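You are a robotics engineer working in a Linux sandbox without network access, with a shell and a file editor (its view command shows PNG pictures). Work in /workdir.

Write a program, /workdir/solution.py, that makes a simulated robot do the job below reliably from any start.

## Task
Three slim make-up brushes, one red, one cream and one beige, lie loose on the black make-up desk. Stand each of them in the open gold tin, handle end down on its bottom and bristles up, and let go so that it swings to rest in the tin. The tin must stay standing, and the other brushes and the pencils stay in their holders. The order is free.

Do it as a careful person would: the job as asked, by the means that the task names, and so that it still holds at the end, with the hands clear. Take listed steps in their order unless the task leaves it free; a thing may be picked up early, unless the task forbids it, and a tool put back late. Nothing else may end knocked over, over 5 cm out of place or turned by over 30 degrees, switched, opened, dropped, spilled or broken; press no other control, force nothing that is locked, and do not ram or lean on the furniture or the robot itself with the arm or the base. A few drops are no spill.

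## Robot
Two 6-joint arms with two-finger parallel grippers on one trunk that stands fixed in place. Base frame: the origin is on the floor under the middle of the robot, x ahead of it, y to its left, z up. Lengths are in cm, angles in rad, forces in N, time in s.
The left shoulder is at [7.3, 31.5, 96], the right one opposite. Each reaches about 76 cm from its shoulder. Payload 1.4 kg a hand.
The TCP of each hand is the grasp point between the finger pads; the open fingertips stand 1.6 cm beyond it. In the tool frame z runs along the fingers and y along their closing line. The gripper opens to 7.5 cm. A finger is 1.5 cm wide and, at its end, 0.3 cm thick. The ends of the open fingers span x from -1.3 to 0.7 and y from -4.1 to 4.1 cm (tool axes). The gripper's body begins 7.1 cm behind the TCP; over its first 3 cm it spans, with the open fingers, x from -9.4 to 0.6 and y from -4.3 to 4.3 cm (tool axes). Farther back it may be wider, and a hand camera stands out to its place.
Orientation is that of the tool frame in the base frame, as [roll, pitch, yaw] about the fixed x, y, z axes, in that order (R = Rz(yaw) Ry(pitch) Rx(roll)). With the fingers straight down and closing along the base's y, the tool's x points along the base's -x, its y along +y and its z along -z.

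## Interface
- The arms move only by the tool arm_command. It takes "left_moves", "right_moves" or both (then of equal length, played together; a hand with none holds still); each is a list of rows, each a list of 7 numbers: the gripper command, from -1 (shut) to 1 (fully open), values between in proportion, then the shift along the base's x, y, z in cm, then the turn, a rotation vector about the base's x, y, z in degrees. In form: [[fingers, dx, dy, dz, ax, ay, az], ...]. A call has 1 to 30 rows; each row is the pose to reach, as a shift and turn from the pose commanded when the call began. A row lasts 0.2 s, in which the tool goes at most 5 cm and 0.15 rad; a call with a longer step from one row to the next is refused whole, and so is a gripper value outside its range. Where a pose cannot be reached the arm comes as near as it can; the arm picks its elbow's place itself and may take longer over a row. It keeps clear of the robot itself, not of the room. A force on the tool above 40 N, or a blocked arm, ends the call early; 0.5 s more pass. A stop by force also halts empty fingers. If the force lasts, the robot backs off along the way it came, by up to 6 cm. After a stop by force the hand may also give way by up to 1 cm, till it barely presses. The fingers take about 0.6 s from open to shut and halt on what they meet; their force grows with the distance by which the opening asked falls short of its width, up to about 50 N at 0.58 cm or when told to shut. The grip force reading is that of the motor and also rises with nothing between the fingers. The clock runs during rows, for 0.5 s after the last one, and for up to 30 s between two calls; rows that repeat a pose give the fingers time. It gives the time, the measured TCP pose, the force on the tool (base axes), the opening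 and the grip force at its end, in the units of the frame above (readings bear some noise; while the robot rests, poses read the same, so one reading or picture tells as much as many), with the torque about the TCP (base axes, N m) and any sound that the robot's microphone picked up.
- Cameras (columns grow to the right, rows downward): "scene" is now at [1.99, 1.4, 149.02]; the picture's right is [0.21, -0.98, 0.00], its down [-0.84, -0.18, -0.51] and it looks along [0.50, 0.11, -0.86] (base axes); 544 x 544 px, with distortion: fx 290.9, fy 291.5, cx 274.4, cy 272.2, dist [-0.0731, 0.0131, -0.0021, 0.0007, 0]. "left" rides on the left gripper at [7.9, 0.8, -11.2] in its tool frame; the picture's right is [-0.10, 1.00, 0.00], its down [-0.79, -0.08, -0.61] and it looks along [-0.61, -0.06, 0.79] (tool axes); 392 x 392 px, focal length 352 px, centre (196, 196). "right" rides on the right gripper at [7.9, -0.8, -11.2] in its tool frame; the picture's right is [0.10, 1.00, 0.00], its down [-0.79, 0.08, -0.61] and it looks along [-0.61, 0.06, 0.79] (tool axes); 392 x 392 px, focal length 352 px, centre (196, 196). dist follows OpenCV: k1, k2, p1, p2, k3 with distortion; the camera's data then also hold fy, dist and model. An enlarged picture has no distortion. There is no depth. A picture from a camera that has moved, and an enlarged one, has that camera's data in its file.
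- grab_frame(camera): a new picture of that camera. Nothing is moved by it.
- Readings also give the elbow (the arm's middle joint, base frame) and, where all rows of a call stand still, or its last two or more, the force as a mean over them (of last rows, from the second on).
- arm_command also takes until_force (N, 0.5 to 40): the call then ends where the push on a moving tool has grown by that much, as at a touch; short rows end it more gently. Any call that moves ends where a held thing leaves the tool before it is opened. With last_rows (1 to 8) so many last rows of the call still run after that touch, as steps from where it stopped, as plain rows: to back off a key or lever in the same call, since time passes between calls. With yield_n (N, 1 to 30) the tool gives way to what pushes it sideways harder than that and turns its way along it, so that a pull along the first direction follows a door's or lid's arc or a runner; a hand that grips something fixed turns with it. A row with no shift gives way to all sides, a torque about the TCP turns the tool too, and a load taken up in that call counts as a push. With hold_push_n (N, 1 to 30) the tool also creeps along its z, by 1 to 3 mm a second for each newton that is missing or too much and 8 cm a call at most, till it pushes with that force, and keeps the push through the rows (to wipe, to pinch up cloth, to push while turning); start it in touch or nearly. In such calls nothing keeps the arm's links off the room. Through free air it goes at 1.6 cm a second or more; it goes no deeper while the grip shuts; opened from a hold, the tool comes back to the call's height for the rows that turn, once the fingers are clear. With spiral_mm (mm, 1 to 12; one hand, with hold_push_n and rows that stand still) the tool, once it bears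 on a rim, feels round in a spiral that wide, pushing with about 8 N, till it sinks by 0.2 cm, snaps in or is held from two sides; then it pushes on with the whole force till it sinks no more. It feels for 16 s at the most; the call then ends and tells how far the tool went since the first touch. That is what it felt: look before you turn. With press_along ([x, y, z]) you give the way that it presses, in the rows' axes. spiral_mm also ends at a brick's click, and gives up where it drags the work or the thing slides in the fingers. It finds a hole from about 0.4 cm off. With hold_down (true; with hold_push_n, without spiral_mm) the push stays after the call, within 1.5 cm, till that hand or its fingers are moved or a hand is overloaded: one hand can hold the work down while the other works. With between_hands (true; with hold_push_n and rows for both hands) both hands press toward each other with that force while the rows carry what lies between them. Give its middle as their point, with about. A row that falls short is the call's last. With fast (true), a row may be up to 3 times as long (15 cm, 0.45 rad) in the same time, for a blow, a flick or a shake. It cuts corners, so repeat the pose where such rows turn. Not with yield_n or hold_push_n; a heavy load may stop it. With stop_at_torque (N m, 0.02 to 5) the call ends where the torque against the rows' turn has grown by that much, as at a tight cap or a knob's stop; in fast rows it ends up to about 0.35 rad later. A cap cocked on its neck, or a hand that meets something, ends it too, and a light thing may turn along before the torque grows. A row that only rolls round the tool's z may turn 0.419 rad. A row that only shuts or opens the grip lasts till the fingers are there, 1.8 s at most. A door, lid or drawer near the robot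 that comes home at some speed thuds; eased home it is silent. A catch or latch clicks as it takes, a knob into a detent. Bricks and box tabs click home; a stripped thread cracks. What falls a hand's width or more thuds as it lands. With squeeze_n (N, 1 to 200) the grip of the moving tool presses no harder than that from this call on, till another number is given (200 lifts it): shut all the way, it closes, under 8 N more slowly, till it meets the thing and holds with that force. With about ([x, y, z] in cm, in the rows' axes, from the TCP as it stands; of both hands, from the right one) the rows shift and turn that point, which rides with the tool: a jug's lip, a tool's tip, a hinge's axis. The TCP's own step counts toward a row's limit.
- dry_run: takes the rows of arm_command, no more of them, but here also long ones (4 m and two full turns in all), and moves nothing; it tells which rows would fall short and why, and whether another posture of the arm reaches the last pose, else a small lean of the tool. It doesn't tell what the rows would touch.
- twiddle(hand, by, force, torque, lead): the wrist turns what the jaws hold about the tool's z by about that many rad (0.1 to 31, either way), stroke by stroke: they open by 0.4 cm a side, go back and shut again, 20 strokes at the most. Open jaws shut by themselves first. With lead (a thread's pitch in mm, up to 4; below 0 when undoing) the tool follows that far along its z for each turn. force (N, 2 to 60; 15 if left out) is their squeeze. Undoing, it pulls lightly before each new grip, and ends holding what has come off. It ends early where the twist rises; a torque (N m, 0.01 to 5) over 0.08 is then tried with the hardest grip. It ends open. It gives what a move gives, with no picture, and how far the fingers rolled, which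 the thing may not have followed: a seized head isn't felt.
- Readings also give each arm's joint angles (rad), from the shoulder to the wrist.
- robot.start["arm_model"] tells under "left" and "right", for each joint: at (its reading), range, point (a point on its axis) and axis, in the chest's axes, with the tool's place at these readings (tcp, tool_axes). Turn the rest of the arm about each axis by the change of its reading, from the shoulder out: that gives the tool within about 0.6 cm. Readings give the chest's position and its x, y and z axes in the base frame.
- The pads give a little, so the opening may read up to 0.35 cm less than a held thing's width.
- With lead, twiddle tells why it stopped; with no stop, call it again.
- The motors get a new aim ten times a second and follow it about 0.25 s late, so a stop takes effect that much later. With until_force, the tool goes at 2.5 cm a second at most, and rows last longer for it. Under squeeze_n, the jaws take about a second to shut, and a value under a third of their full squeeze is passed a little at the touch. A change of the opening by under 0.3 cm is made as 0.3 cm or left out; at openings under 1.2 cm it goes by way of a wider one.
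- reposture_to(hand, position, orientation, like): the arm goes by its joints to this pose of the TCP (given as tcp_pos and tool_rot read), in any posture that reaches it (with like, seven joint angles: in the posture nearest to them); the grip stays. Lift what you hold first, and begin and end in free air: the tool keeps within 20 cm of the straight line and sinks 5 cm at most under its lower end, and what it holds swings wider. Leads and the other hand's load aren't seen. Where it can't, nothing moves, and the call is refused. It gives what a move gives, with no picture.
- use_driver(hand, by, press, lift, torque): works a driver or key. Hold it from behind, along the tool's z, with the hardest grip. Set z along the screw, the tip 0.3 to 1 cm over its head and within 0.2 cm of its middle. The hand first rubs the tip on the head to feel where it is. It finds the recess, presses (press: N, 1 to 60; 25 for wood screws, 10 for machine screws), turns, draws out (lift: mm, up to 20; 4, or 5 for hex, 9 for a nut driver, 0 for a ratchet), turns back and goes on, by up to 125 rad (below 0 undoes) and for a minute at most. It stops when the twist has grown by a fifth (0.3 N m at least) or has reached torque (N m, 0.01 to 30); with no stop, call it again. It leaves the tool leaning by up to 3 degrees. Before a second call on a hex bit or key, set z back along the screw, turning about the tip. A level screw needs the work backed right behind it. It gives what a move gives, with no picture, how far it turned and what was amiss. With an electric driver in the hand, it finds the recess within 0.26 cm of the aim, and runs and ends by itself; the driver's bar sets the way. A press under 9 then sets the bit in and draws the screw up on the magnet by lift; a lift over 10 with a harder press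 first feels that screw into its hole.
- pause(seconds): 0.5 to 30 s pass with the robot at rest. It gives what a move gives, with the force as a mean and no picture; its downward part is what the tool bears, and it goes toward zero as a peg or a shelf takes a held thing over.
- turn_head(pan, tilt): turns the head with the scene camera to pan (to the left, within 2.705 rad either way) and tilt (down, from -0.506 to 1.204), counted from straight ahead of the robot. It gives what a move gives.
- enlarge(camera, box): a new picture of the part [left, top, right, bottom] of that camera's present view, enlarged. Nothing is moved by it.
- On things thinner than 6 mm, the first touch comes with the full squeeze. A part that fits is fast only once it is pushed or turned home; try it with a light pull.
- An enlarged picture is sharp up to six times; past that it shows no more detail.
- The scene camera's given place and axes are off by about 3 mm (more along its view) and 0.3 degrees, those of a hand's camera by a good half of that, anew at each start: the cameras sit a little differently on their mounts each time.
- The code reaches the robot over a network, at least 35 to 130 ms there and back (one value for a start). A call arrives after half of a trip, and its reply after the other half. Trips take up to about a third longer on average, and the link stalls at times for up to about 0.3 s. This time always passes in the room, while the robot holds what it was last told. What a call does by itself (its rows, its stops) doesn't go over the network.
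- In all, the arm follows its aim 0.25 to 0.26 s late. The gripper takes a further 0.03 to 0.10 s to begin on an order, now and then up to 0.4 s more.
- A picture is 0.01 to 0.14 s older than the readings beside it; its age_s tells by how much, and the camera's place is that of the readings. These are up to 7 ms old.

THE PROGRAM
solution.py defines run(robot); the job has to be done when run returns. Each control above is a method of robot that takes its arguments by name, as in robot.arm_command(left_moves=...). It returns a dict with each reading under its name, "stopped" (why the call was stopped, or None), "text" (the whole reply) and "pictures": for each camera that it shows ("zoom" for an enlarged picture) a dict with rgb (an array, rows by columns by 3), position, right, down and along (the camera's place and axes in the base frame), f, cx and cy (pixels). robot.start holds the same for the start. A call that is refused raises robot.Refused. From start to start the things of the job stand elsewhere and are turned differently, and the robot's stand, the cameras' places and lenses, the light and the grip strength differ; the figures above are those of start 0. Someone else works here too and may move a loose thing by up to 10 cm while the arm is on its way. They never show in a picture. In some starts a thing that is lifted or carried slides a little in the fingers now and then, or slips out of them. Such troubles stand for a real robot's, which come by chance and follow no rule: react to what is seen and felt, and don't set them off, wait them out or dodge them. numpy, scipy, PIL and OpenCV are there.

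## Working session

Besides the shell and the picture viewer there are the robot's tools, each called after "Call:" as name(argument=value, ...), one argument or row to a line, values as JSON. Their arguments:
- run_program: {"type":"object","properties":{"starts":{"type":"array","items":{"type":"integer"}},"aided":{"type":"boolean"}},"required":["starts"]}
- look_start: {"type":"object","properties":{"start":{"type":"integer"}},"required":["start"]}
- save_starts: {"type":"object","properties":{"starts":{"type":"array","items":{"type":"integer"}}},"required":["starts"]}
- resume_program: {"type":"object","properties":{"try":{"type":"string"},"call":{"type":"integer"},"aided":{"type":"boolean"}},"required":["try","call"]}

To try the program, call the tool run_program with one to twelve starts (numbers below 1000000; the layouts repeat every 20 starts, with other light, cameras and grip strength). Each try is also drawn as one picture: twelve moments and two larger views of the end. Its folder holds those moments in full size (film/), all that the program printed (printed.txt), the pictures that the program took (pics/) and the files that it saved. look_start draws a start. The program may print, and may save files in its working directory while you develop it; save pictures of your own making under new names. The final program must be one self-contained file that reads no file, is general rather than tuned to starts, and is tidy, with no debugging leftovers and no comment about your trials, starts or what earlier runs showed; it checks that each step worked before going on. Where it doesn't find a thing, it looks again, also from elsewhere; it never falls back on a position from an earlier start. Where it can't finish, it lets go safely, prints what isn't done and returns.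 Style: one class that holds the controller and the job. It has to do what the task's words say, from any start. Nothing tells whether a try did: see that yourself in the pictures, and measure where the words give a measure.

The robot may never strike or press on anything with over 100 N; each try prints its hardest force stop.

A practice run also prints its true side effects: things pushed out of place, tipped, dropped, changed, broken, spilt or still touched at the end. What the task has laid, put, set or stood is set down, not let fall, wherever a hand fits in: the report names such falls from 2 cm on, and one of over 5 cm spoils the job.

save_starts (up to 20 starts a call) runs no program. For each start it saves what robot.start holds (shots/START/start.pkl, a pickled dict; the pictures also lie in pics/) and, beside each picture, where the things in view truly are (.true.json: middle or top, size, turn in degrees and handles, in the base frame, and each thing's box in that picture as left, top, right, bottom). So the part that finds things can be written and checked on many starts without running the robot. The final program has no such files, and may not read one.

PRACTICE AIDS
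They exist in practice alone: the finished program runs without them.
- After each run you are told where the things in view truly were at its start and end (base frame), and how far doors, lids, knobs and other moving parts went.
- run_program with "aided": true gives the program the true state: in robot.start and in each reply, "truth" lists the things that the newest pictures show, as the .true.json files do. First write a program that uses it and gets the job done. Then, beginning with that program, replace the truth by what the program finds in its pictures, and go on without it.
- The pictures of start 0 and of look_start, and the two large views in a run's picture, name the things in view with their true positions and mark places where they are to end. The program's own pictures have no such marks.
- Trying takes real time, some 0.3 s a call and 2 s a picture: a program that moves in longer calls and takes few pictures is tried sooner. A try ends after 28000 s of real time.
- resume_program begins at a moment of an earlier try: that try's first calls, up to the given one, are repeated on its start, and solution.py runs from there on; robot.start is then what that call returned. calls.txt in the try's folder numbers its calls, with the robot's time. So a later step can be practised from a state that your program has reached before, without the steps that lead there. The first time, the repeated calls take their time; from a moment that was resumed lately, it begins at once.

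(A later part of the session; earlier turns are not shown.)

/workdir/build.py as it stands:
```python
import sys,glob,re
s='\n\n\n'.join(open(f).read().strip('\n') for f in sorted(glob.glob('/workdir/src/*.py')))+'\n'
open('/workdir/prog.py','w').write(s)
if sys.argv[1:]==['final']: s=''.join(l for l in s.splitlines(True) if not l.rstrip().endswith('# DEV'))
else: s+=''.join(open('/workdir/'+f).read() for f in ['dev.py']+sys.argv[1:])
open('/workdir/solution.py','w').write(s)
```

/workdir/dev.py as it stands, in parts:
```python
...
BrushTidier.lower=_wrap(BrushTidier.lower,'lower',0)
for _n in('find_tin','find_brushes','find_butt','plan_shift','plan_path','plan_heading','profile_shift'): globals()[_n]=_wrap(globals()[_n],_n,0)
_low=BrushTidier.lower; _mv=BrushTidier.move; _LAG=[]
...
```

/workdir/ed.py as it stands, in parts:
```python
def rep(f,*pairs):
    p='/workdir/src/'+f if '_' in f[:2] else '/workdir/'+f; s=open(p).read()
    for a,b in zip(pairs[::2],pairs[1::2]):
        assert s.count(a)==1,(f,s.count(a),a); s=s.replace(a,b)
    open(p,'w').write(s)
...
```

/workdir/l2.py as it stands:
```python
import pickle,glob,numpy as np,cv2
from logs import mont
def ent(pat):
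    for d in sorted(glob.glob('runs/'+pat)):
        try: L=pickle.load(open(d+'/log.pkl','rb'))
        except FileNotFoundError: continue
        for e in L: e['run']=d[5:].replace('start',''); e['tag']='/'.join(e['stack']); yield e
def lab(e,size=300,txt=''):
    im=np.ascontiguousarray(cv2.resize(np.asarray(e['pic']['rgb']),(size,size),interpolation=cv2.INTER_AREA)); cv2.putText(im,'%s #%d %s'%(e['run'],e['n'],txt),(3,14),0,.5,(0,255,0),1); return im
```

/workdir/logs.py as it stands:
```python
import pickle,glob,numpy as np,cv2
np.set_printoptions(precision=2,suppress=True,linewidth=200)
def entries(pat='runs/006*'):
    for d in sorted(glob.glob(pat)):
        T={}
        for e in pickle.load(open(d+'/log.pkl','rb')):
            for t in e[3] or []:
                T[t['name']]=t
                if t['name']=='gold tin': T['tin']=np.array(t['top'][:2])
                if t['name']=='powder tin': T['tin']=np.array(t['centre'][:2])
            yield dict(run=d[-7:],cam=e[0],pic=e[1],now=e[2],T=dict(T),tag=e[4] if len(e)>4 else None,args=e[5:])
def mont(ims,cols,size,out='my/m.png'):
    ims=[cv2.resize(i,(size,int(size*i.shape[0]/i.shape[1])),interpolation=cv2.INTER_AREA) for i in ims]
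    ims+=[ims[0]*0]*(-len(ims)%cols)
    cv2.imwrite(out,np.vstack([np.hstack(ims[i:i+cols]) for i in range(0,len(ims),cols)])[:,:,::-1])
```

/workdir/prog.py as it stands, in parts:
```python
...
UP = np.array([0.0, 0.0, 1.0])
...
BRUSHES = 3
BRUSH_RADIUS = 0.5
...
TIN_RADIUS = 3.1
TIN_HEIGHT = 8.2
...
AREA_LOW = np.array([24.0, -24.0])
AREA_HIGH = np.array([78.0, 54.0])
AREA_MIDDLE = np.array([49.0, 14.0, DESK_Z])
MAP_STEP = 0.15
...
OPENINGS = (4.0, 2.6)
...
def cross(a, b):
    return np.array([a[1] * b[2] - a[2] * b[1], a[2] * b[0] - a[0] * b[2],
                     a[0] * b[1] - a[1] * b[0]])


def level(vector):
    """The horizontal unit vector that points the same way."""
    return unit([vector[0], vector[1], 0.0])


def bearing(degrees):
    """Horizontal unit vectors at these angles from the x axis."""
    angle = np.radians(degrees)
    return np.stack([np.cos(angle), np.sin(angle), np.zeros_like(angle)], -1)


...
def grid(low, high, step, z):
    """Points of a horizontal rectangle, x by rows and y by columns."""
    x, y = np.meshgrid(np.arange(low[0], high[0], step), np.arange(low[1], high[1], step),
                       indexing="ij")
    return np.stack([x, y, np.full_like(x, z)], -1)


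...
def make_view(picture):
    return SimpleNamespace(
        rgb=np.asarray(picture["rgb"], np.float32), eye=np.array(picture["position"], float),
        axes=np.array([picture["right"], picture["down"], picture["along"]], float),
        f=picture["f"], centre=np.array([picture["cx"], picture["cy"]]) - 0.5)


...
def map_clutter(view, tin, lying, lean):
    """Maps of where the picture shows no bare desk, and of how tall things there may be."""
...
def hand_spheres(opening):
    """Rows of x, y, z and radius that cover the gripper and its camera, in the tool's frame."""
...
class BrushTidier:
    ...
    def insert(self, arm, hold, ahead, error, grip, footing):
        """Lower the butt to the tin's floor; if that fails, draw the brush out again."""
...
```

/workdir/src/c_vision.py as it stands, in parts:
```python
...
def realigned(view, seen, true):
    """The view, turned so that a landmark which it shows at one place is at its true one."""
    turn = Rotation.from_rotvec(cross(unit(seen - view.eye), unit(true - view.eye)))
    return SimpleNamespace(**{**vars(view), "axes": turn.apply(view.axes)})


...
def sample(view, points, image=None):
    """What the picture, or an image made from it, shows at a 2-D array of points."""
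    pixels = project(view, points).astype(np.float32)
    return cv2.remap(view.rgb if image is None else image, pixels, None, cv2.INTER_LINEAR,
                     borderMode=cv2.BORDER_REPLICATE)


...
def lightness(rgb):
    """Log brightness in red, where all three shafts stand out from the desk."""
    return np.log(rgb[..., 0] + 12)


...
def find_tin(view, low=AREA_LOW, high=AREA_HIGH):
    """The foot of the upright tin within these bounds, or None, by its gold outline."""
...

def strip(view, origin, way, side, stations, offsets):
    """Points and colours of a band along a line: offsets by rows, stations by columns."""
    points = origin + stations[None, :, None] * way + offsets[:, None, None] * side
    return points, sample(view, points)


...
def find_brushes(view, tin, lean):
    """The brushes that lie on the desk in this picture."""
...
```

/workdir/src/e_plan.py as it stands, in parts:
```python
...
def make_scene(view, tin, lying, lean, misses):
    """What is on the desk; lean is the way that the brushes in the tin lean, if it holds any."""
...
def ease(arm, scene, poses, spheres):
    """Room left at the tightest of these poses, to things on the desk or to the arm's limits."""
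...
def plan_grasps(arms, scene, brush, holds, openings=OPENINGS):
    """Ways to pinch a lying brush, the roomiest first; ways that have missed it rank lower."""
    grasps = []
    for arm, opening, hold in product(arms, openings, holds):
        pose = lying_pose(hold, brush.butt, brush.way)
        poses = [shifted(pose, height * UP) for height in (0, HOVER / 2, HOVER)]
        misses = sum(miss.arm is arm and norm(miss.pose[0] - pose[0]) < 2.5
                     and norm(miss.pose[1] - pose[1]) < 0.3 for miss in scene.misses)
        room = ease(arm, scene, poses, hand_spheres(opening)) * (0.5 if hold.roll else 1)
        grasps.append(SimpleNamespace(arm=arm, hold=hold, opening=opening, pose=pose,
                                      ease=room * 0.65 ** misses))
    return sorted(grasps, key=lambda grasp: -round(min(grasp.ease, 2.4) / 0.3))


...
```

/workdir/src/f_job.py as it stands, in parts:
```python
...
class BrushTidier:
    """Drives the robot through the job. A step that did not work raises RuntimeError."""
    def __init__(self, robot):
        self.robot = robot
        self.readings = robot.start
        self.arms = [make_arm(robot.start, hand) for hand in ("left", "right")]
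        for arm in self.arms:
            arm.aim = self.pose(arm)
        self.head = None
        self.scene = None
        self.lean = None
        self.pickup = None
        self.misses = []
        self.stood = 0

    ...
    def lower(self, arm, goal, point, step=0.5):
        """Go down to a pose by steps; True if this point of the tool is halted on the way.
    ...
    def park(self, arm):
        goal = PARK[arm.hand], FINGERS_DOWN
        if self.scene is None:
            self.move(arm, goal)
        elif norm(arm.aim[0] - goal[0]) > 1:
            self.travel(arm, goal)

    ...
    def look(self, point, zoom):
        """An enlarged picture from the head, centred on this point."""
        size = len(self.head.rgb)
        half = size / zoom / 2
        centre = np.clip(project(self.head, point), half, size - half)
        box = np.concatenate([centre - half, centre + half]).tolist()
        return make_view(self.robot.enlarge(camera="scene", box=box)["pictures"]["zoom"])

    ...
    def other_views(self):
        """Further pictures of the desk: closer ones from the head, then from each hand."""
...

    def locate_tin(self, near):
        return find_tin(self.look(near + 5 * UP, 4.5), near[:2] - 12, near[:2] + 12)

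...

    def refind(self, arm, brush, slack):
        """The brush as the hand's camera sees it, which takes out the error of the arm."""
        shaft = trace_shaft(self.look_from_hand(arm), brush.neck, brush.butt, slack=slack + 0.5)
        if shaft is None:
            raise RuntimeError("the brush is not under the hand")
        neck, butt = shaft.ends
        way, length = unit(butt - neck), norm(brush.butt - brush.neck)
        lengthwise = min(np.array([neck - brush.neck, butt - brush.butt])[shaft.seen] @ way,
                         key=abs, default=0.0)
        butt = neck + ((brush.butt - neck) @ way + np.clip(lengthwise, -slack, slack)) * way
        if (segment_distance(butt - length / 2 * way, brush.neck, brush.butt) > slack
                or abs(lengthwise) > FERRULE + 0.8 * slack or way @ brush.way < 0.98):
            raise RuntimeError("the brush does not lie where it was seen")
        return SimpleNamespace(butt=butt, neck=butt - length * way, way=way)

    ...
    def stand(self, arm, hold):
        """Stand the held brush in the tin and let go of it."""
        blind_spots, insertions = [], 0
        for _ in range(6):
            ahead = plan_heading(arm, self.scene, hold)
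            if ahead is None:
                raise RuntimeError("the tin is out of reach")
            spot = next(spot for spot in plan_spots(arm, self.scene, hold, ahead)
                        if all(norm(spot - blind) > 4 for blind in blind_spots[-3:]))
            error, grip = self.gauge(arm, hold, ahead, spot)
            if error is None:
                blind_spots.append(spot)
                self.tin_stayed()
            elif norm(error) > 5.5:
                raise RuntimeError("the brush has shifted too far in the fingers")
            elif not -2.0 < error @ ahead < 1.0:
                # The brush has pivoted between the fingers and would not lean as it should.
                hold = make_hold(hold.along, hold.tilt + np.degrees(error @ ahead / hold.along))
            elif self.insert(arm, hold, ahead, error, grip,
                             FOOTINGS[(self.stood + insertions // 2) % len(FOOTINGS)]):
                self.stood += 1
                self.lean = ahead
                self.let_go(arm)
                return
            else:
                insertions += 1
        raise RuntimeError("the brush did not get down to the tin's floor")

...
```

```bash
cd /workdir && cat ed.py && cp -r src src_bak_010 && python - <<'E'
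from ed import *
import os; os.chdir('/workdir')
def R(f,a,b):
    p='src/'+f; s=open(p).read(); assert s.count(a)==1,(f,a,s.count(a)); open(p,'w').write(s.replace(a,b))
R('c_vision.py','''def strip(view,''','''def count_standing(view, tin):
    """How many brushes rise from the tin, by the width that they cover just beyond its rim."""
    away, step = level(tin - view.eye), np.radians(0.5)
    angles = np.arange(-1.75, 1.75, step)[:, None]
    arc = np.cos(angles) * away + np.sin(angles) * cross(UP, away)
    radii = TIN_RADIUS + np.linspace(0.35, 0.75, 5)
    light = lightness(sample(view, tin + TIN_HEIGHT * UP + radii[:, None, None] * arc))
    covered = (light > np.percentile(light, 35) + 0.75).sum(1) * radii * step
    return round(np.median(covered) / (2 * BRUSH_RADIUS))


def strip(view,''')
R('e_plan.py','''        room = ease(arm, scene, poses, hand_spheres(opening)) * (0.5 if hold.roll else 1)
''','''        awkward = hold.roll or abs(hold.tilt) > 25 or hold.along < 5
        room = ease(arm, scene, poses, hand_spheres(opening)) * (0.5 if awkward else 1)
''')
R('e_plan.py','''"""Ways to pinch a lying brush, the roomiest first; ways that have missed it rank lower."""''','''"""Ways to pinch a lying brush, the roomiest first; awkward or failed ones rank lower."""''')
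s=open('src/f_job.py').read()
a=s.index('    def locate_tin(self'); b=s.index('    def refind(self')
s=s[:a]+'''    def look_at_tin(self, near):
        """The tin's place, or None, and the close picture that it is taken from."""
        view = self.look(near + 5 * UP, 4.5)
        return find_tin(view, near[:2] - 12, near[:2] + 12), view

    def tin_stayed(self):
        """Whether the tin is seen where it was; if it stands elsewhere, its place is noted."""
        before = self.scene.tin
        tin, _ = self.look_at_tin(before)
        if tin is None:
            return False
        self.scene.tin = tin
        return norm(tin - before) < 0.7

    def seek_tin(self, overview):
        """Where the tin stands, and how many brushes are in it."""
        for view in chain([overview], self.other_views()):
            near = find_tin(view)
            if near is not None:
                tin, close_up = self.look_at_tin(near)
                if tin is not None:
                    return tin, count_standing(close_up, tin)
        raise RuntimeError("no upright gold tin is to be seen")

    def survey(self):
        """With the arms out of the way, find the tin, what is in it and what still lies about."""
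        for arm in self.arms:
            self.park(arm)
        overview = self.look(AREA_MIDDLE, 2.3)
        tin, self.stood = self.seek_tin(overview)
        lean = self.heading if self.stood else None
        for view in chain([overview], self.other_views()):
            seen = find_tin(view, tin[:2] - 6, tin[:2] + 6)
            lying = find_brushes(view if seen is None else realigned(view, seen, tin), tin, lean)
            self.scene = make_scene(overview, tin, lying, lean, self.misses)
            if lying or self.stood >= BRUSHES:
                self.stood = max(min(self.stood, BRUSHES - len(lying)), 0)
                return
        raise RuntimeError("no further brush is to be seen on the desk")

'''+s[b:]
open('src/f_job.py','w').write(s)
R('f_job.py','''        self.lean = None
''','''        self.heading = bearing(0.0)
''')
R('f_job.py','''                self.stood += 1
                self.lean = ahead
''','''                self.heading = ahead
''')
s=open('dev.py').read().replace("'plan_heading','profile_shift')","'plan_heading','profile_shift','count_standing')"); open('dev.py','w').write(s)
E
cat > xa.py <<'E'

# injected: right arm shifts; all other views before and after the job
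_ps=plan_shift; _pg=plan_grasps
def plan_grasps(arms,scene,brush,holds,openings=OPENINGS):
    if len(arms)==2:
        g=_pg([a for a in arms if a.hand=='right'],scene,brush,holds,openings)
        if g[0].ease>1.6: return g
    return _pg(arms,scene,brush,holds,openings)
def _views(self):
    _STACK.append('views')
    for view in self.other_views():
        tin=self.scene.tin; seen=find_tin(view); s2=find_tin(view,tin[:2]-6,tin[:2]+6)
        find_brushes(view if s2 is None else realigned(view,s2,tin),tin,self.scene.lean)
    _STACK.pop()
_sv=BrushTidier.survey; _seen=set()
def _survey(self):
    _sv(self)
    if self.stood in (0,3) and self.stood not in _seen: _seen.add(self.stood); _views(self)
BrushTidier.survey=_survey
E
python build.py xa.py
```

```text
def rep(f,*pairs):
    p='/workdir/src/'+f if '_' in f[:2] else '/workdir/'+f; s=open(p).read()
    for a,b in zip(pairs[::2],pairs[1::2]):
        assert s.count(a)==1,(f,s.count(a),a); s=s.replace(a,b)
    open(p,'w').write(s)
def swap(f,start,end,new):
    p='/workdir/src/'+f; s=open(p).read(); i=s.index(start); j=s.index(end,i+1) if end else len(s)
    open(p,'w').write(s[:i]+new+s[j:])
```

Call:
run_program(
  starts=[61,66,69,70],
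  aided=true,
)

```text
start 61: the program ran to its end; ended at 333 s after 307 calls; force stops 0; side effects: none; picture: runs/011_start61/film.png
truly, at the start (base frame, cm): blending brush middle [51.1, 24.2, 74.5], turned 0.0 degrees; gold tin top [65.2, 12.0, 74.4], turned 162.0 degrees; brow brush middle [52.0, 4.0, 74.5], turned 0.0 degrees; eyeshadow brush middle [44.6, 13.4, 74.5], turned 0.0 degrees; foundation cap middle [44.9, -14.1, 83.0], turned 8.0 degrees; perfume cap middle [41.2, -19.2, 78.6], turned 20.0 degrees; foundation bottle middle [44.9, -14.1, 78.3], turned 8.0 degrees; perfume bottle middle [41.2, -19.2, 75.9], turned 20.0 degrees; face mist bottle middle [45.4, -25.6, 79.9], turned -8.0 degrees; kabuki brush middle [51.2, -21.7, 77.5], turned 0.0 degrees; lash glue box middle [56.8, -15.5, 75.0], turned 5.0 degrees; powder brush middle [66.0, -0.7, 82.7], turned 2.0 degrees; blotting paper pack middle [48.4, -30.4, 74.2], turned 28.0 degrees; powder compact lid middle [44.1, -34.2, 75.4], turned to -0.0 degrees (shut 0.0, open 125.0); powder compact middle [44.1, -34.2, 74.5], turned 10.0 degrees; cheek brush middle [69.4, -1.0, 81.2], turned 0.0 degrees
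truly, at the end (base frame, cm): blending brush middle [67.1, 10.4, 82.5], turned 74.0 degrees; gold tin top [65.4, 11.9, 74.4], turned 162.0 degrees; brow brush middle [67.4, 12.4, 81.9], turned 71.0 degrees; eyeshadow brush middle [67.3, 11.4, 81.9], turned 85.0 degrees; face mist pump middle [45.4, -25.6, 87.3], slid to -0.0 (shut 0.0, open 0.5); perfume cap middle [41.2, -19.2, 78.6], turned 20.0 degrees; face mist bottle middle [45.4, -25.6, 79.9], turned -8.0 degrees; foundation cap middle [44.9, -14.1, 83.0], turned 8.0 degrees; blush brush middle [49.3, 63.2, 82.7], turned -1.0 degrees; perfume bottle middle [41.2, -19.2, 75.9], turned 20.0 degrees; powder compact lid middle [44.1, -34.2, 75.4], turned to -0.0 degrees (shut 0.0, open 125.0); powder compact middle [44.1, -34.2, 74.5], turned 10.0 degrees; foundation bottle middle [44.9, -14.1, 78.3], turned 8.0 degrees; eyeshadow palette lid middle [38.1, 71.3, 75.4], turned to -0.0 degrees (shut 0.0, open 125.0); kabuki brush middle [51.2, -21.7, 77.5], turned 0.0 degrees; blotting paper pack middle [48.4, -30.4, 74.2], turned 28.0 degrees
truly, parts that move: powder compact lid turns from 0 (shut) to 125 (open) degrees: -0 at the start, -0 to -0 on the way, -0 at the end; eyeshadow palette lid turns from 0 (shut) to 125 (open) degrees: -0 at the start, -0 to -0 on the way, -0 at the end; face mist pump slides from 0 (shut) to 5 (open) mm: -0 at the start, -0 to -0 on the way, -0 at the end; string light button slides from 0 (shut) to 3 (open) mm: -0 at the start, -0 to -0 on the way, -0 at the end; bulb mirror button slides from 0 (shut) to 3 (open) mm: -0 at the start, -0 to -0 on the way, -0 at the end; far tower top drawer slides from 0 (shut) to 270 (open) mm: 0 at the start, 0 to 0 on the way, 0 at the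 end
Setback: the brush is not under the hand.
Setback: the fingers did not close on a brush.
All three brushes stand in the tin.

start 66: the program ran to its end; ended at 448 s after 489 calls; force stops 0; side effects: none; picture: runs/011_start66/film.png
truly, at the start (base frame, cm): blending brush middle [46.1, 24.2, 74.5], turned 0.0 degrees; brow brush middle [47.0, 4.0, 74.5], turned 0.0 degrees; eyeshadow brush middle [39.6, 13.4, 74.5], turned 0.0 degrees; foundation cap middle [39.9, -14.1, 83.0], turned 8.0 degrees; foundation bottle middle [39.9, -14.1, 78.3], turned 8.0 degrees; perfume cap middle [36.2, -19.2, 78.6], turned 20.0 degrees; perfume bottle middle [36.2, -19.2, 75.9], turned 20.0 degrees; face mist pump middle [40.4, -25.6, 87.3], slid to -0.0 (shut 0.0, open 0.5); face mist bottle middle [40.4, -25.6, 79.9], turned -8.0 degrees; body balm jar lid middle [51.3, 45.4, 80.5], turned 0.0 degrees; kabuki brush middle [46.2, -21.7, 77.5], turned 0.0 degrees; powder tin middle [53.4, 13.8, 78.1], turned -46.0 degrees; body balm jar middle [51.3, 45.4, 77.6], turned 0.0 degrees; lash glue box middle [51.8, -15.5, 75.0], turned 5.0 degrees; lipstick cap middle [48.8, -26.1, 79.4], turned 0.0 degrees; contour brush middle [50.6, 58.5, 82.2], turned 2.0 degrees
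truly, at the end (base frame, cm): blending brush middle [56.0, 13.0, 82.4], turned 152.0 degrees; gold tin top [53.8, 13.6, 74.4], turned -46.0 degrees; brow brush middle [54.7, 13.0, 82.1], turned 146.0 degrees; eyeshadow brush middle [55.4, 11.9, 82.4], turned 62.0 degrees; face mist pump middle [40.4, -25.6, 87.3], slid to -0.0 (shut 0.0, open 0.5); perfume cap middle [36.2, -19.2, 78.6], turned 20.0 degrees; face mist bottle middle [40.4, -25.6, 79.9], turned -8.0 degrees; foundation cap middle [39.9, -14.1, 83.0], turned 8.0 degrees; blush brush middle [44.3, 63.2, 82.7], turned -1.0 degrees; perfume bottle middle [36.2, -19.2, 75.9], turned 20.0 degrees; powder compact lid middle [39.1, -34.2, 75.4], turned to -0.0 degrees (shut 0.0, open 125.0); powder compact middle [39.1, -34.2, 74.5], turned 10.0 degrees; foundation bottle middle [39.9, -14.1, 78.3], turned 8.0 degrees; kabuki brush middle [46.2, -21.7, 77.5], turned 0.0 degrees; contour brush middle [50.6, 58.5, 82.2], turned 2.0 degrees; lipstick cap middle [48.8, -26.1, 79.4], turned 0.0 degrees
truly, parts that move: face mist pump slides from 0 (shut) to 5 (open) mm: -0 at the start, -0 to -0 on the way, -0 at the end; powder compact lid turns from 0 (shut) to 125 (open) degrees: -0 at the start, -0 to -0 on the way, -0 at the end; string light button slides from 0 (shut) to 3 (open) mm: -0 at the start, -0 to -0 on the way, -0 at the end; bulb mirror button slides from 0 (shut) to 3 (open) mm: -0 at the start, -0 to -0 on the way, -0 at the end; far tower top drawer slides from 0 (shut) to 270 (open) mm: 0 at the start, 0 to 0 on the way, 0 at the end
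Setback: stopped in row 4 (left hand): the held thing left the tool; the commanded pose is now the measured one.
Setback: stopped in row 2 (left hand): the held thing left the tool; the commanded pose is now the measured one.
Setback: no further brush is to be seen on the desk.
Setback: no further brush is to be seen on the desk.
Setback: no further brush is to be seen on the desk.
Setback: no further brush is to be seen on the desk.
Setback: no further brush is to be seen on the desk.
Setback: no further brush is to be seen on the desk.
Not done: only 2 of 3 brushes are known to stand in the tin.

start 69: the program ran to its end; ended at 251 s after 261 calls; force stops 0; side effects: none; picture: runs/011_start69/film.png
truly, at the start (base frame, cm): blending brush middle [51.1, 24.2, 74.5], turned 0.0 degrees; gold tin top [65.1, 15.0, 74.4], turned -120.0 degrees; brow brush middle [52.0, 4.0, 74.5], turned 0.0 degrees; eyeshadow brush middle [44.6, 13.4, 74.5], turned 0.0 degrees; foundation cap middle [44.9, -14.1, 83.0], turned 8.0 degrees; perfume cap middle [41.2, -19.2, 78.6], turned 20.0 degrees; foundation bottle middle [44.9, -14.1, 78.3], turned 8.0 degrees; perfume bottle middle [41.2, -19.2, 75.9], turned 20.0 degrees; face mist bottle middle [45.4, -25.6, 79.9], turned -8.0 degrees; kabuki brush middle [51.2, -21.7, 77.5], turned 0.0 degrees; string light button middle [6.1, 47.2, 109.2], slid to -0.0 (shut 0.0, open 0.3); lash glue box middle [56.8, -15.5, 75.0], turned 5.0 degrees; powder compact lid middle [44.1, -34.2, 75.4], turned to -0.0 degrees (shut 0.0, open 125.0); blotting paper pack middle [48.4, -30.4, 74.2], turned 28.0 degrees; powder compact middle [44.1, -34.2, 74.5], turned 10.0 degrees; powder brush middle [66.0,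 -0.7, 82.7], turned 2.0 degrees
truly, at the end (base frame, cm): blending brush middle [67.7, 15.3, 82.5], turned 76.0 degrees; gold tin top [65.4, 14.9, 74.4], turned -120.0 degrees; brow brush middle [66.9, 13.5, 81.9], turned 66.0 degrees; eyeshadow brush middle [67.3, 14.4, 81.9], turned 86.0 degrees; string light button middle [6.1, 47.2, 109.2], slid to -0.0 (shut 0.0, open 0.3); face mist pump middle [45.4, -25.6, 87.3], slid to -0.0 (shut 0.0, open 0.5); perfume cap middle [41.2, -19.2, 78.6], turned 20.0 degrees; face mist bottle middle [45.4, -25.6, 79.9], turned -8.0 degrees; foundation cap middle [44.9, -14.1, 83.0], turned 8.0 degrees; perfume bottle middle [41.2, -19.2, 75.9], turned 20.0 degrees; blush brush middle [49.3, 63.2, 82.7], turned -1.0 degrees; powder compact lid middle [44.1, -34.2, 75.4], turned to -0.0 degrees (shut 0.0, open 125.0); powder compact middle [44.1, -34.2, 74.5], turned 10.0 degrees; foundation bottle middle [44.9, -14.1, 78.3], turned 8.0 degrees; kabuki brush middle [51.2, -21.7, 77.5], turned 0.0 degrees; blotting paper pack middle [48.4, -30.4, 74.2], turned 28.0 degrees
truly, parts that move: string light button slides from 0 (shut) to 3 (open) mm: -0 at the start, -0 to -0 on the way, -0 at the end; powder compact lid turns from 0 (shut) to 125 (open) degrees: -0 at the start, -0 to -0 on the way, -0 at the end; eyeshadow palette lid turns from 0 (shut) to 125 (open) degrees: -0 at the start, -0 to -0 on the way, -0 at the end; face mist pump slides from 0 (shut) to 5 (open) mm: -0 at the start, -0 to -0 on the way, -0 at the end; bulb mirror button slides from 0 (shut) to 3 (open) mm: -0 at the start, -0 to -0 on the way, -0 at the end; far tower top drawer slides from 0 (shut) to 270 (open) mm: 0 at the start, 0 to 0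 on the way, 0 at the end
All three brushes stand in the tin.

start 70: the program ran to its end; ended at 214 s after 196 calls; force stops 0; side effects: none; picture: runs/011_start70/film.png
truly, at the start (base frame, cm): blending brush middle [46.1, 24.2, 74.5], turned 0.0 degrees; gold tin top [56.3, 29.0, 74.4], turned -151.0 degrees; brow brush middle [47.0, 4.0, 74.5], turned 0.0 degrees; eyeshadow brush middle [39.6, 13.4, 74.5], turned 0.0 degrees; foundation cap middle [39.9, -14.1, 83.0], turned 8.0 degrees; foundation bottle middle [39.9, -14.1, 78.3], turned 8.0 degrees; perfume cap middle [36.2, -19.2, 78.6], turned 20.0 degrees; perfume bottle middle [36.2, -19.2, 75.9], turned 20.0 degrees; face mist pump middle [40.4, -25.6, 87.3], slid to -0.0 (shut 0.0, open 0.5); face mist bottle middle [40.4, -25.6, 79.9], turned -8.0 degrees; string light button middle [1.1, 47.2, 109.2], slid to -0.0 (shut 0.0, open 0.3); kabuki brush middle [46.2, -21.7, 77.5], turned 0.0 degrees; powder brush middle [61.0, -0.7, 82.7], turned 2.0 degrees; lash glue box middle [51.8, -15.5, 75.0], turned 5.0 degrees; powder tin middle [56.3, 29.0, 78.1], turned -151.0 degrees; brow pen middle [61.5, -6.1, 81.8], turned -4.0 degrees
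truly, at the end (base frame, cm): blending brush middle [58.7, 29.0, 82.3], turned 102.0 degrees; gold tin top [56.5, 29.0, 74.4], turned -152.0 degrees; brow brush middle [58.3, 30.1, 81.9], turned 131.0 degrees; eyeshadow brush middle [37.2, 5.1, 74.5], turned 0.0 degrees; face mist pump middle [40.4, -25.6, 87.3], slid to -0.0 (shut 0.0, open 0.5); perfume cap middle [36.2, -19.2, 78.6], turned 20.0 degrees; face mist bottle middle [40.4, -25.6, 79.9], turned -8.0 degrees; foundation cap middle [39.9, -14.1, 83.0], turned 8.0 degrees; blush brush middle [44.3, 63.2, 82.7], turned -1.0 degrees; perfume bottle middle [36.2, -19.2, 75.9], turned 20.0 degrees; powder compact lid middle [39.1, -34.2, 75.4], turned to -0.0 degrees (shut 0.0, open 125.0); powder compact middle [39.1, -34.2, 74.5], turned 10.0 degrees; foundation bottle middle [39.9, -14.1, 78.3], turned 8.0 degrees; kabuki brush middle [46.2, -21.7, 77.5], turned 0.0 degrees; contour brush middle [50.6, 58.5, 82.2], turned 2.0 degrees; lipstick cap middle [48.8, -26.1, 79.4], turned 0.0 degrees
truly, parts that move: face mist pump slides from 0 (shut) to 5 (open) mm: -0 at the start, -0 to -0 on the way, -0 at the end; string light button slides from 0 (shut) to 3 (open) mm: -0 at the start, -0 to -0 on the way, -0 at the end; powder compact lid turns from 0 (shut) to 125 (open) degrees: -0 at the start, -0 to -0 on the way, -0 at the end; bulb mirror button slides from 0 (shut) to 3 (open) mm: -0 at the start, -0 to -0 on the way, -0 at the end
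Setback: the brush does not lie where it was seen.
Setback: no hand can get at the remaining brushes.
Setback: no hand can get at the remaining brushes.
Setback: no hand can get at the remaining brushes.
Setback: no hand can get at the remaining brushes.
Setback: no hand can get at the remaining brushes.
Setback: no hand can get at the remaining brushes.
Not done: only 2 of 3 brushes are known to stand in the tin.
```

```bash
cd /workdir && for s in 61 66 70; do echo == $s; grep -n -E '^(>|<|!)' runs/011_start$s/out.txt | grep -E 'pick|plan_shift|!|count_st|lay' | sed -E "s/'butt': \[[^]]*\], 'way': \[[^]]*\], //; s/'//g" | cut -c1-190 | head -24; done
cat > /tmp/v.py <<'E'
import sys; sys.path.insert(0,'.')
from l2 import *
from prog import *
out=[]
L=[e for e in ent('011_start70') if e['tag']=='survey']
e=L[-2]; v=make_view(e['pic']); tin=find_tin(v); lean=bearing(0.); B=find_brushes(v,tin,lean); busy,H=map_clutter(v,tin,B,lean)
im=sample(v,grid(AREA_LOW,AREA_HIGH,MAP_STEP,74))*1.3; im[busy,2]+=70; im[...,1]+=H*4
out=[lab(e,544),np.clip(im,0,255).astype(np.uint8)[::-1,::-1]]
L=[e for e in ent('011_start66') if e['tag']=='survey' and e['pic']['f']>1100]
out.append(lab([e for e in L if abs(e['pic']['f']-L[0]['pic']['f'])<5][-1],544))
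mont(out,3,544)
E
python /tmp/v.py
```

```text
== 61
9:< count_standing 0  0.0s
62:> pick {arm: {hand: left, opening: 7.5}, hold: {along: 12.5, tilt: 17, facing: 1}, opening: 4.0, ease: 2.37}
151:< count_standing 1  0.0s
154:> pick {arm: {hand: left, opening: 2.6}, hold: {along: 11.5, tilt: 22, facing: 1}, opening: 4.0, ease: 2.44}
163:! refind RuntimeError(the brush is not under the hand)
164:! pick RuntimeError(the brush is not under the hand)
176:< count_standing 1  0.0s
179:< plan_shift [{arm: {hand: left, opening: 4.0}, hold: {along: 6, tilt: -20, facing: -1}, opening: 4.0, ease: 2.15}, [[48.28, 16.38, 75.62]]]  1.0s
180:> pick {arm: {hand: left, opening: 4.0}, hold: {along: 6, tilt: -20, facing: -1}, opening: 4.0, ease: 2.15}
202:> lay {along: 6, tilt: -20, facing: -1} [[48.28, 16.38, 75.62]]
223:< count_standing 1  0.0s
226:> pick {arm: {hand: left, opening: 2.6}, hold: {along: 12.5, tilt: 22, facing: 1}, opening: 4.0, ease: 3.0}
315:< count_standing 2  0.0s
318:< plan_shift None  1.2s
319:< plan_shift [{arm: {hand: left, opening: 2.6}, hold: {along: 8, tilt: 0, facing: -1}, opening: 4.0, ease: 1.5}, [[54.61, 24.28, 75.51]]]  1.2s
320:> pick {arm: {hand: left, opening: 2.6}, hold: {along: 8, tilt: 0, facing: -1}, opening: 4.0, ease: 1.5}
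340:! pick RuntimeError(the fingers did not close on a brush)
352:< count_standing 2  0.0s
355:< plan_shift None  1.2s
356:< plan_shift [{arm: {hand: left, opening: 2.6}, hold: {along: 6, tilt: 0, facing: -1}, opening: 4.0, ease: 1.48}, [[55.38, 26.13, 75.51]]]  1.2s
357:> pick {arm: {hand: left, opening: 2.6}, hold: {along: 6, tilt: 0, facing: -1}, opening: 4.0, ease: 1.48}
378:> lay {along: 6, tilt: 0, facing: -1} [[55.38, 26.13, 75.51]]
398:< count_standing 2  0.0s
401:> pick {arm: {hand: left, opening: 2.6}, hold: {along: 12.5, tilt: 22, facing: 1}, opening: 4.0, ease: 3.0}
== 66
9:< count_standing 0  0.0s
62:> pick {arm: {hand: left, opening: 7.5}, hold: {along: 12.5, tilt: 22, facing: 1}, opening: 4.0, ease: 2.97}
148:< count_standing 1  0.0s
151:< plan_shift [{arm: {hand: left, opening: 2.6}, hold: {along: 8, tilt: 0, facing: -1}, opening: 4.0, ease: 3.0}, [[44.87, 24.18, 75.55]]]  1.3s
152:> pick {arm: {hand: left, opening: 2.6}, hold: {along: 8, tilt: 0, facing: -1}, opening: 4.0, ease: 3.0}
173:> lay {along: 8, tilt: 0, facing: -1} [[44.87, 24.18, 75.55]]
193:< count_standing 1  0.0s
196:> pick {arm: {hand: left, opening: 2.6}, hold: {along: 12.5, tilt: 22, facing: 1}, opening: 4.0, ease: 3.0}
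218:! pick RuntimeError(stopped in row 4 (left hand): the held thing left the tool; the commanded pose is now the measured one)
230:< count_standing 1  0.0s
233:> pick {arm: {hand: left, opening: 2.6}, hold: {along: 12.5, tilt: 22, facing: 1}, opening: 4.0, ease: 1.95}
320:! lower RuntimeError(stopped in row 2 (left hand): the held thing left the tool; the commanded pose is now the measured one)
321:! insert RuntimeError(stopped in row 2 (left hand): the held thing left the tool; the commanded pose is now the measured one)
322:! stand RuntimeError(stopped in row 2 (left hand): the held thing left the tool; the commanded pose is now the measured one)
334:< count_standing 2  0.0s
337:< plan_shift [{arm: {hand: left, opening: 2.6}, hold: {along: 8, tilt: -10, facing: 1}, opening: 4.0, ease: 2.47}, [[42.74, 12.58, 75.46]]]  1.1s
338:> pick {arm: {hand: left, opening: 2.6}, hold: {along: 8, tilt: -10, facing: 1}, opening: 4.0, ease: 2.47}
359:> lay {along: 8, tilt: -10, facing: 1} [[42.74, 12.58, 75.46]]
379:< count_standing 2  0.0s
382:> pick {arm: {hand: left, opening: 2.6}, hold: {along: 12.5, tilt: 22, facing: 1}, opening: 4.0, ease: 3.0}
468:< count_standing 2  0.0s
513:! survey RuntimeError(no further brush is to be seen on the desk)
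520:< count_standing 2  0.0s
565:! survey RuntimeError(no further brush is to be seen on the desk)
== 70
9:< count_standing 0  0.0s
62:> pick {arm: {hand: left, opening: 7.5}, hold: {along: 12.5, tilt: 22, facing: 1}, opening: 4.0, ease: 2.97}
71:! refind RuntimeError(the brush does not lie where it was seen)
72:! pick RuntimeError(the brush does not lie where it was seen)
84:< count_standing 0  0.0s
87:> pick {arm: {hand: left, opening: 4.0}, hold: {along: 12.5, tilt: 22, facing: 1}, opening: 4.0, ease: 3.0}
175:< count_standing 1  0.0s
178:< plan_shift None  1.2s
179:< plan_shift [{arm: {hand: left, opening: 2.6}, hold: {along: 8, tilt: -10, facing: 1}, opening: 4.0, ease: 2.89}, [[45.24, 12.58, 75.46]]]  1.5s
180:> pick {arm: {hand: left, opening: 2.6}, hold: {along: 8, tilt: -10, facing: 1}, opening: 4.0, ease: 2.89}
201:> lay {along: 8, tilt: -10, facing: 1} [[45.24, 12.58, 75.46]]
221:< count_standing 1  0.0s
224:> pick {arm: {hand: left, opening: 2.6}, hold: {along: 12.5, tilt: 22, facing: 1}, opening: 4.0, ease: 3.0}
328:< count_standing 2  0.0s
331:< plan_shift None  1.4s
332:< plan_shift None  1.5s
333:< plan_shift None  1.5s
340:< count_standing 2  0.0s
343:< plan_shift None  1.4s
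344:< plan_shift None  1.6s
345:< plan_shift None  1.6s
352:< count_standing 2  0.0s
355:< plan_shift None  1.3s
356:< plan_shift None  1.6sTraceback (most recent call last):
  File "/tmp/v.py", line 11, in <module>
    mont(out,3,544)
    ~~~~^^^^^^^^^^^
  File "/workdir/logs.py", line 15, in mont
    cv2.imwrite(out,np.vstack([np.hstack(ims[i:i+cols]) for i in range(0,len(ims),cols)])[:,:,::-1])
                               ~~~~~~~~~^^^^^^^^^^^^^^^
    return _nx.concatenate(arrs, 1, dtype=dtype, casting=casting)
           ~~~~~~~~~~~~~~~^^^^^^^^^^^^^^^^^^^^^^^^^^^^^^^^^^^^^^^
ValueError: all the input array dimensions except for the concatenation axis must match exactly, but along dimension 0, the array at index 0 has size 544 and the array at index 1 has size 376
```

View /workdir/my/m.png

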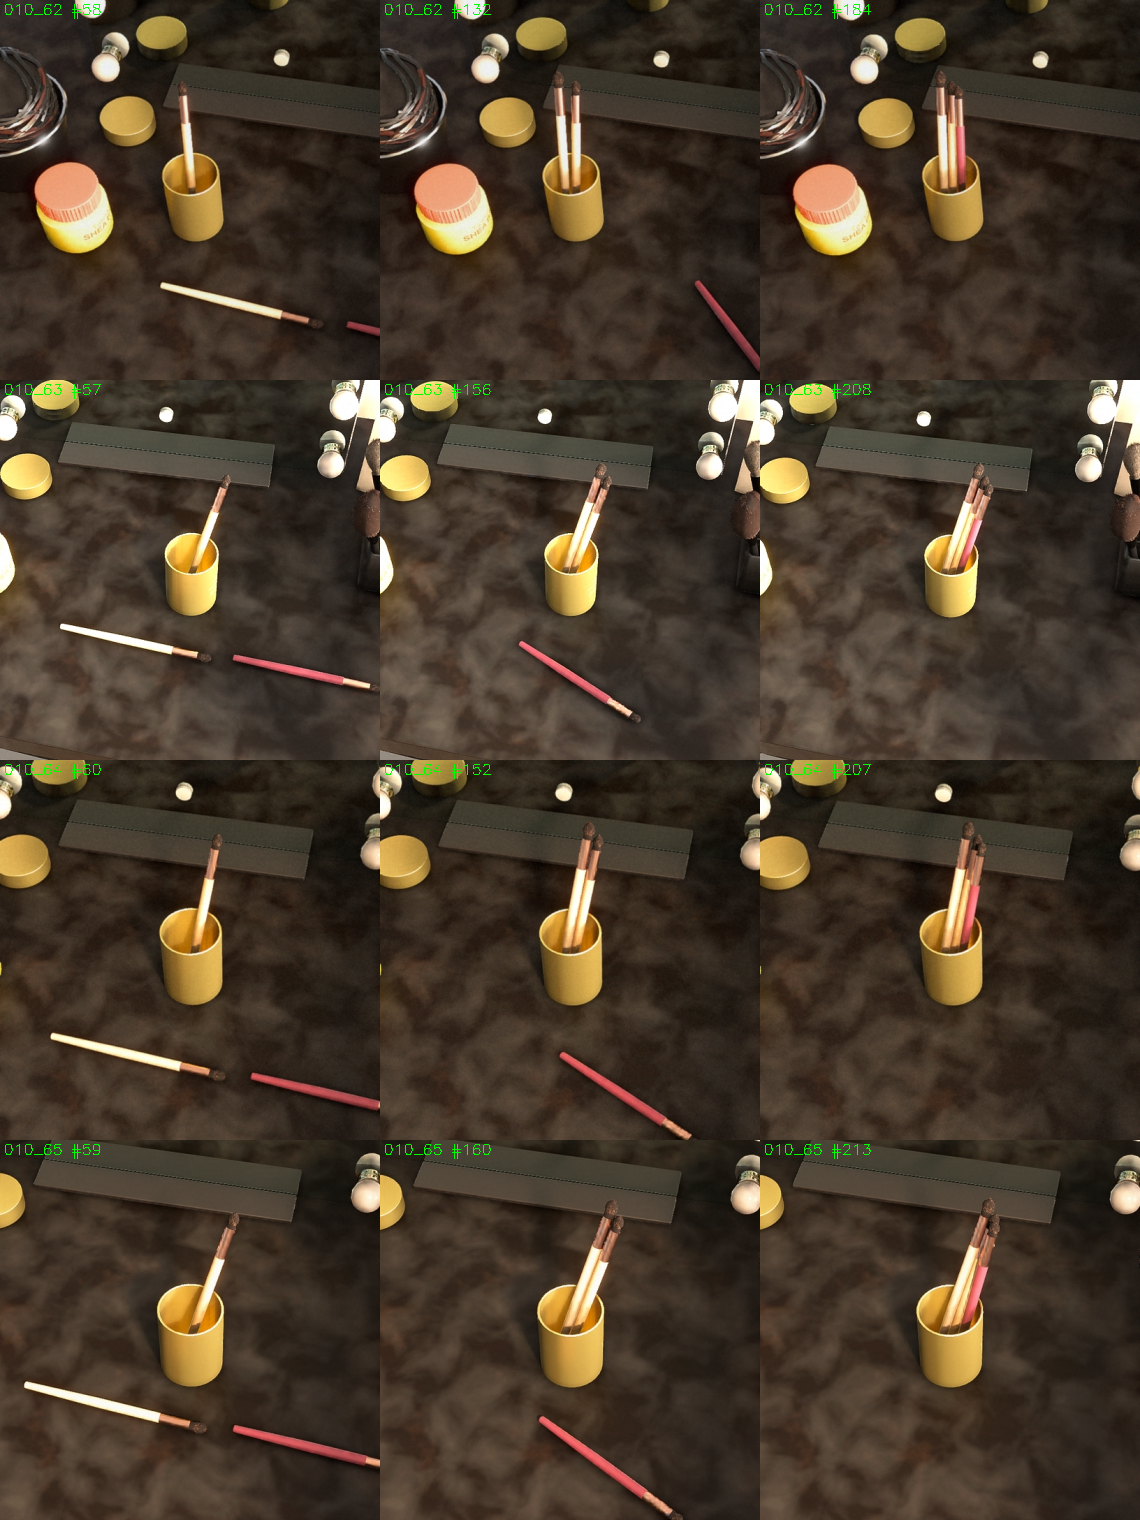

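```bash
cd /workdir && sed -i 's/np.clip(im,0,255).astype(np.uint8)\[::-1,::-1\]\]/cv2.resize(np.clip(im,0,255).astype(np.uint8)[::-1,::-1].copy(),(544,544))]/' /tmp/v.py && python /tmp/v.py
```

```text
(no output)
```

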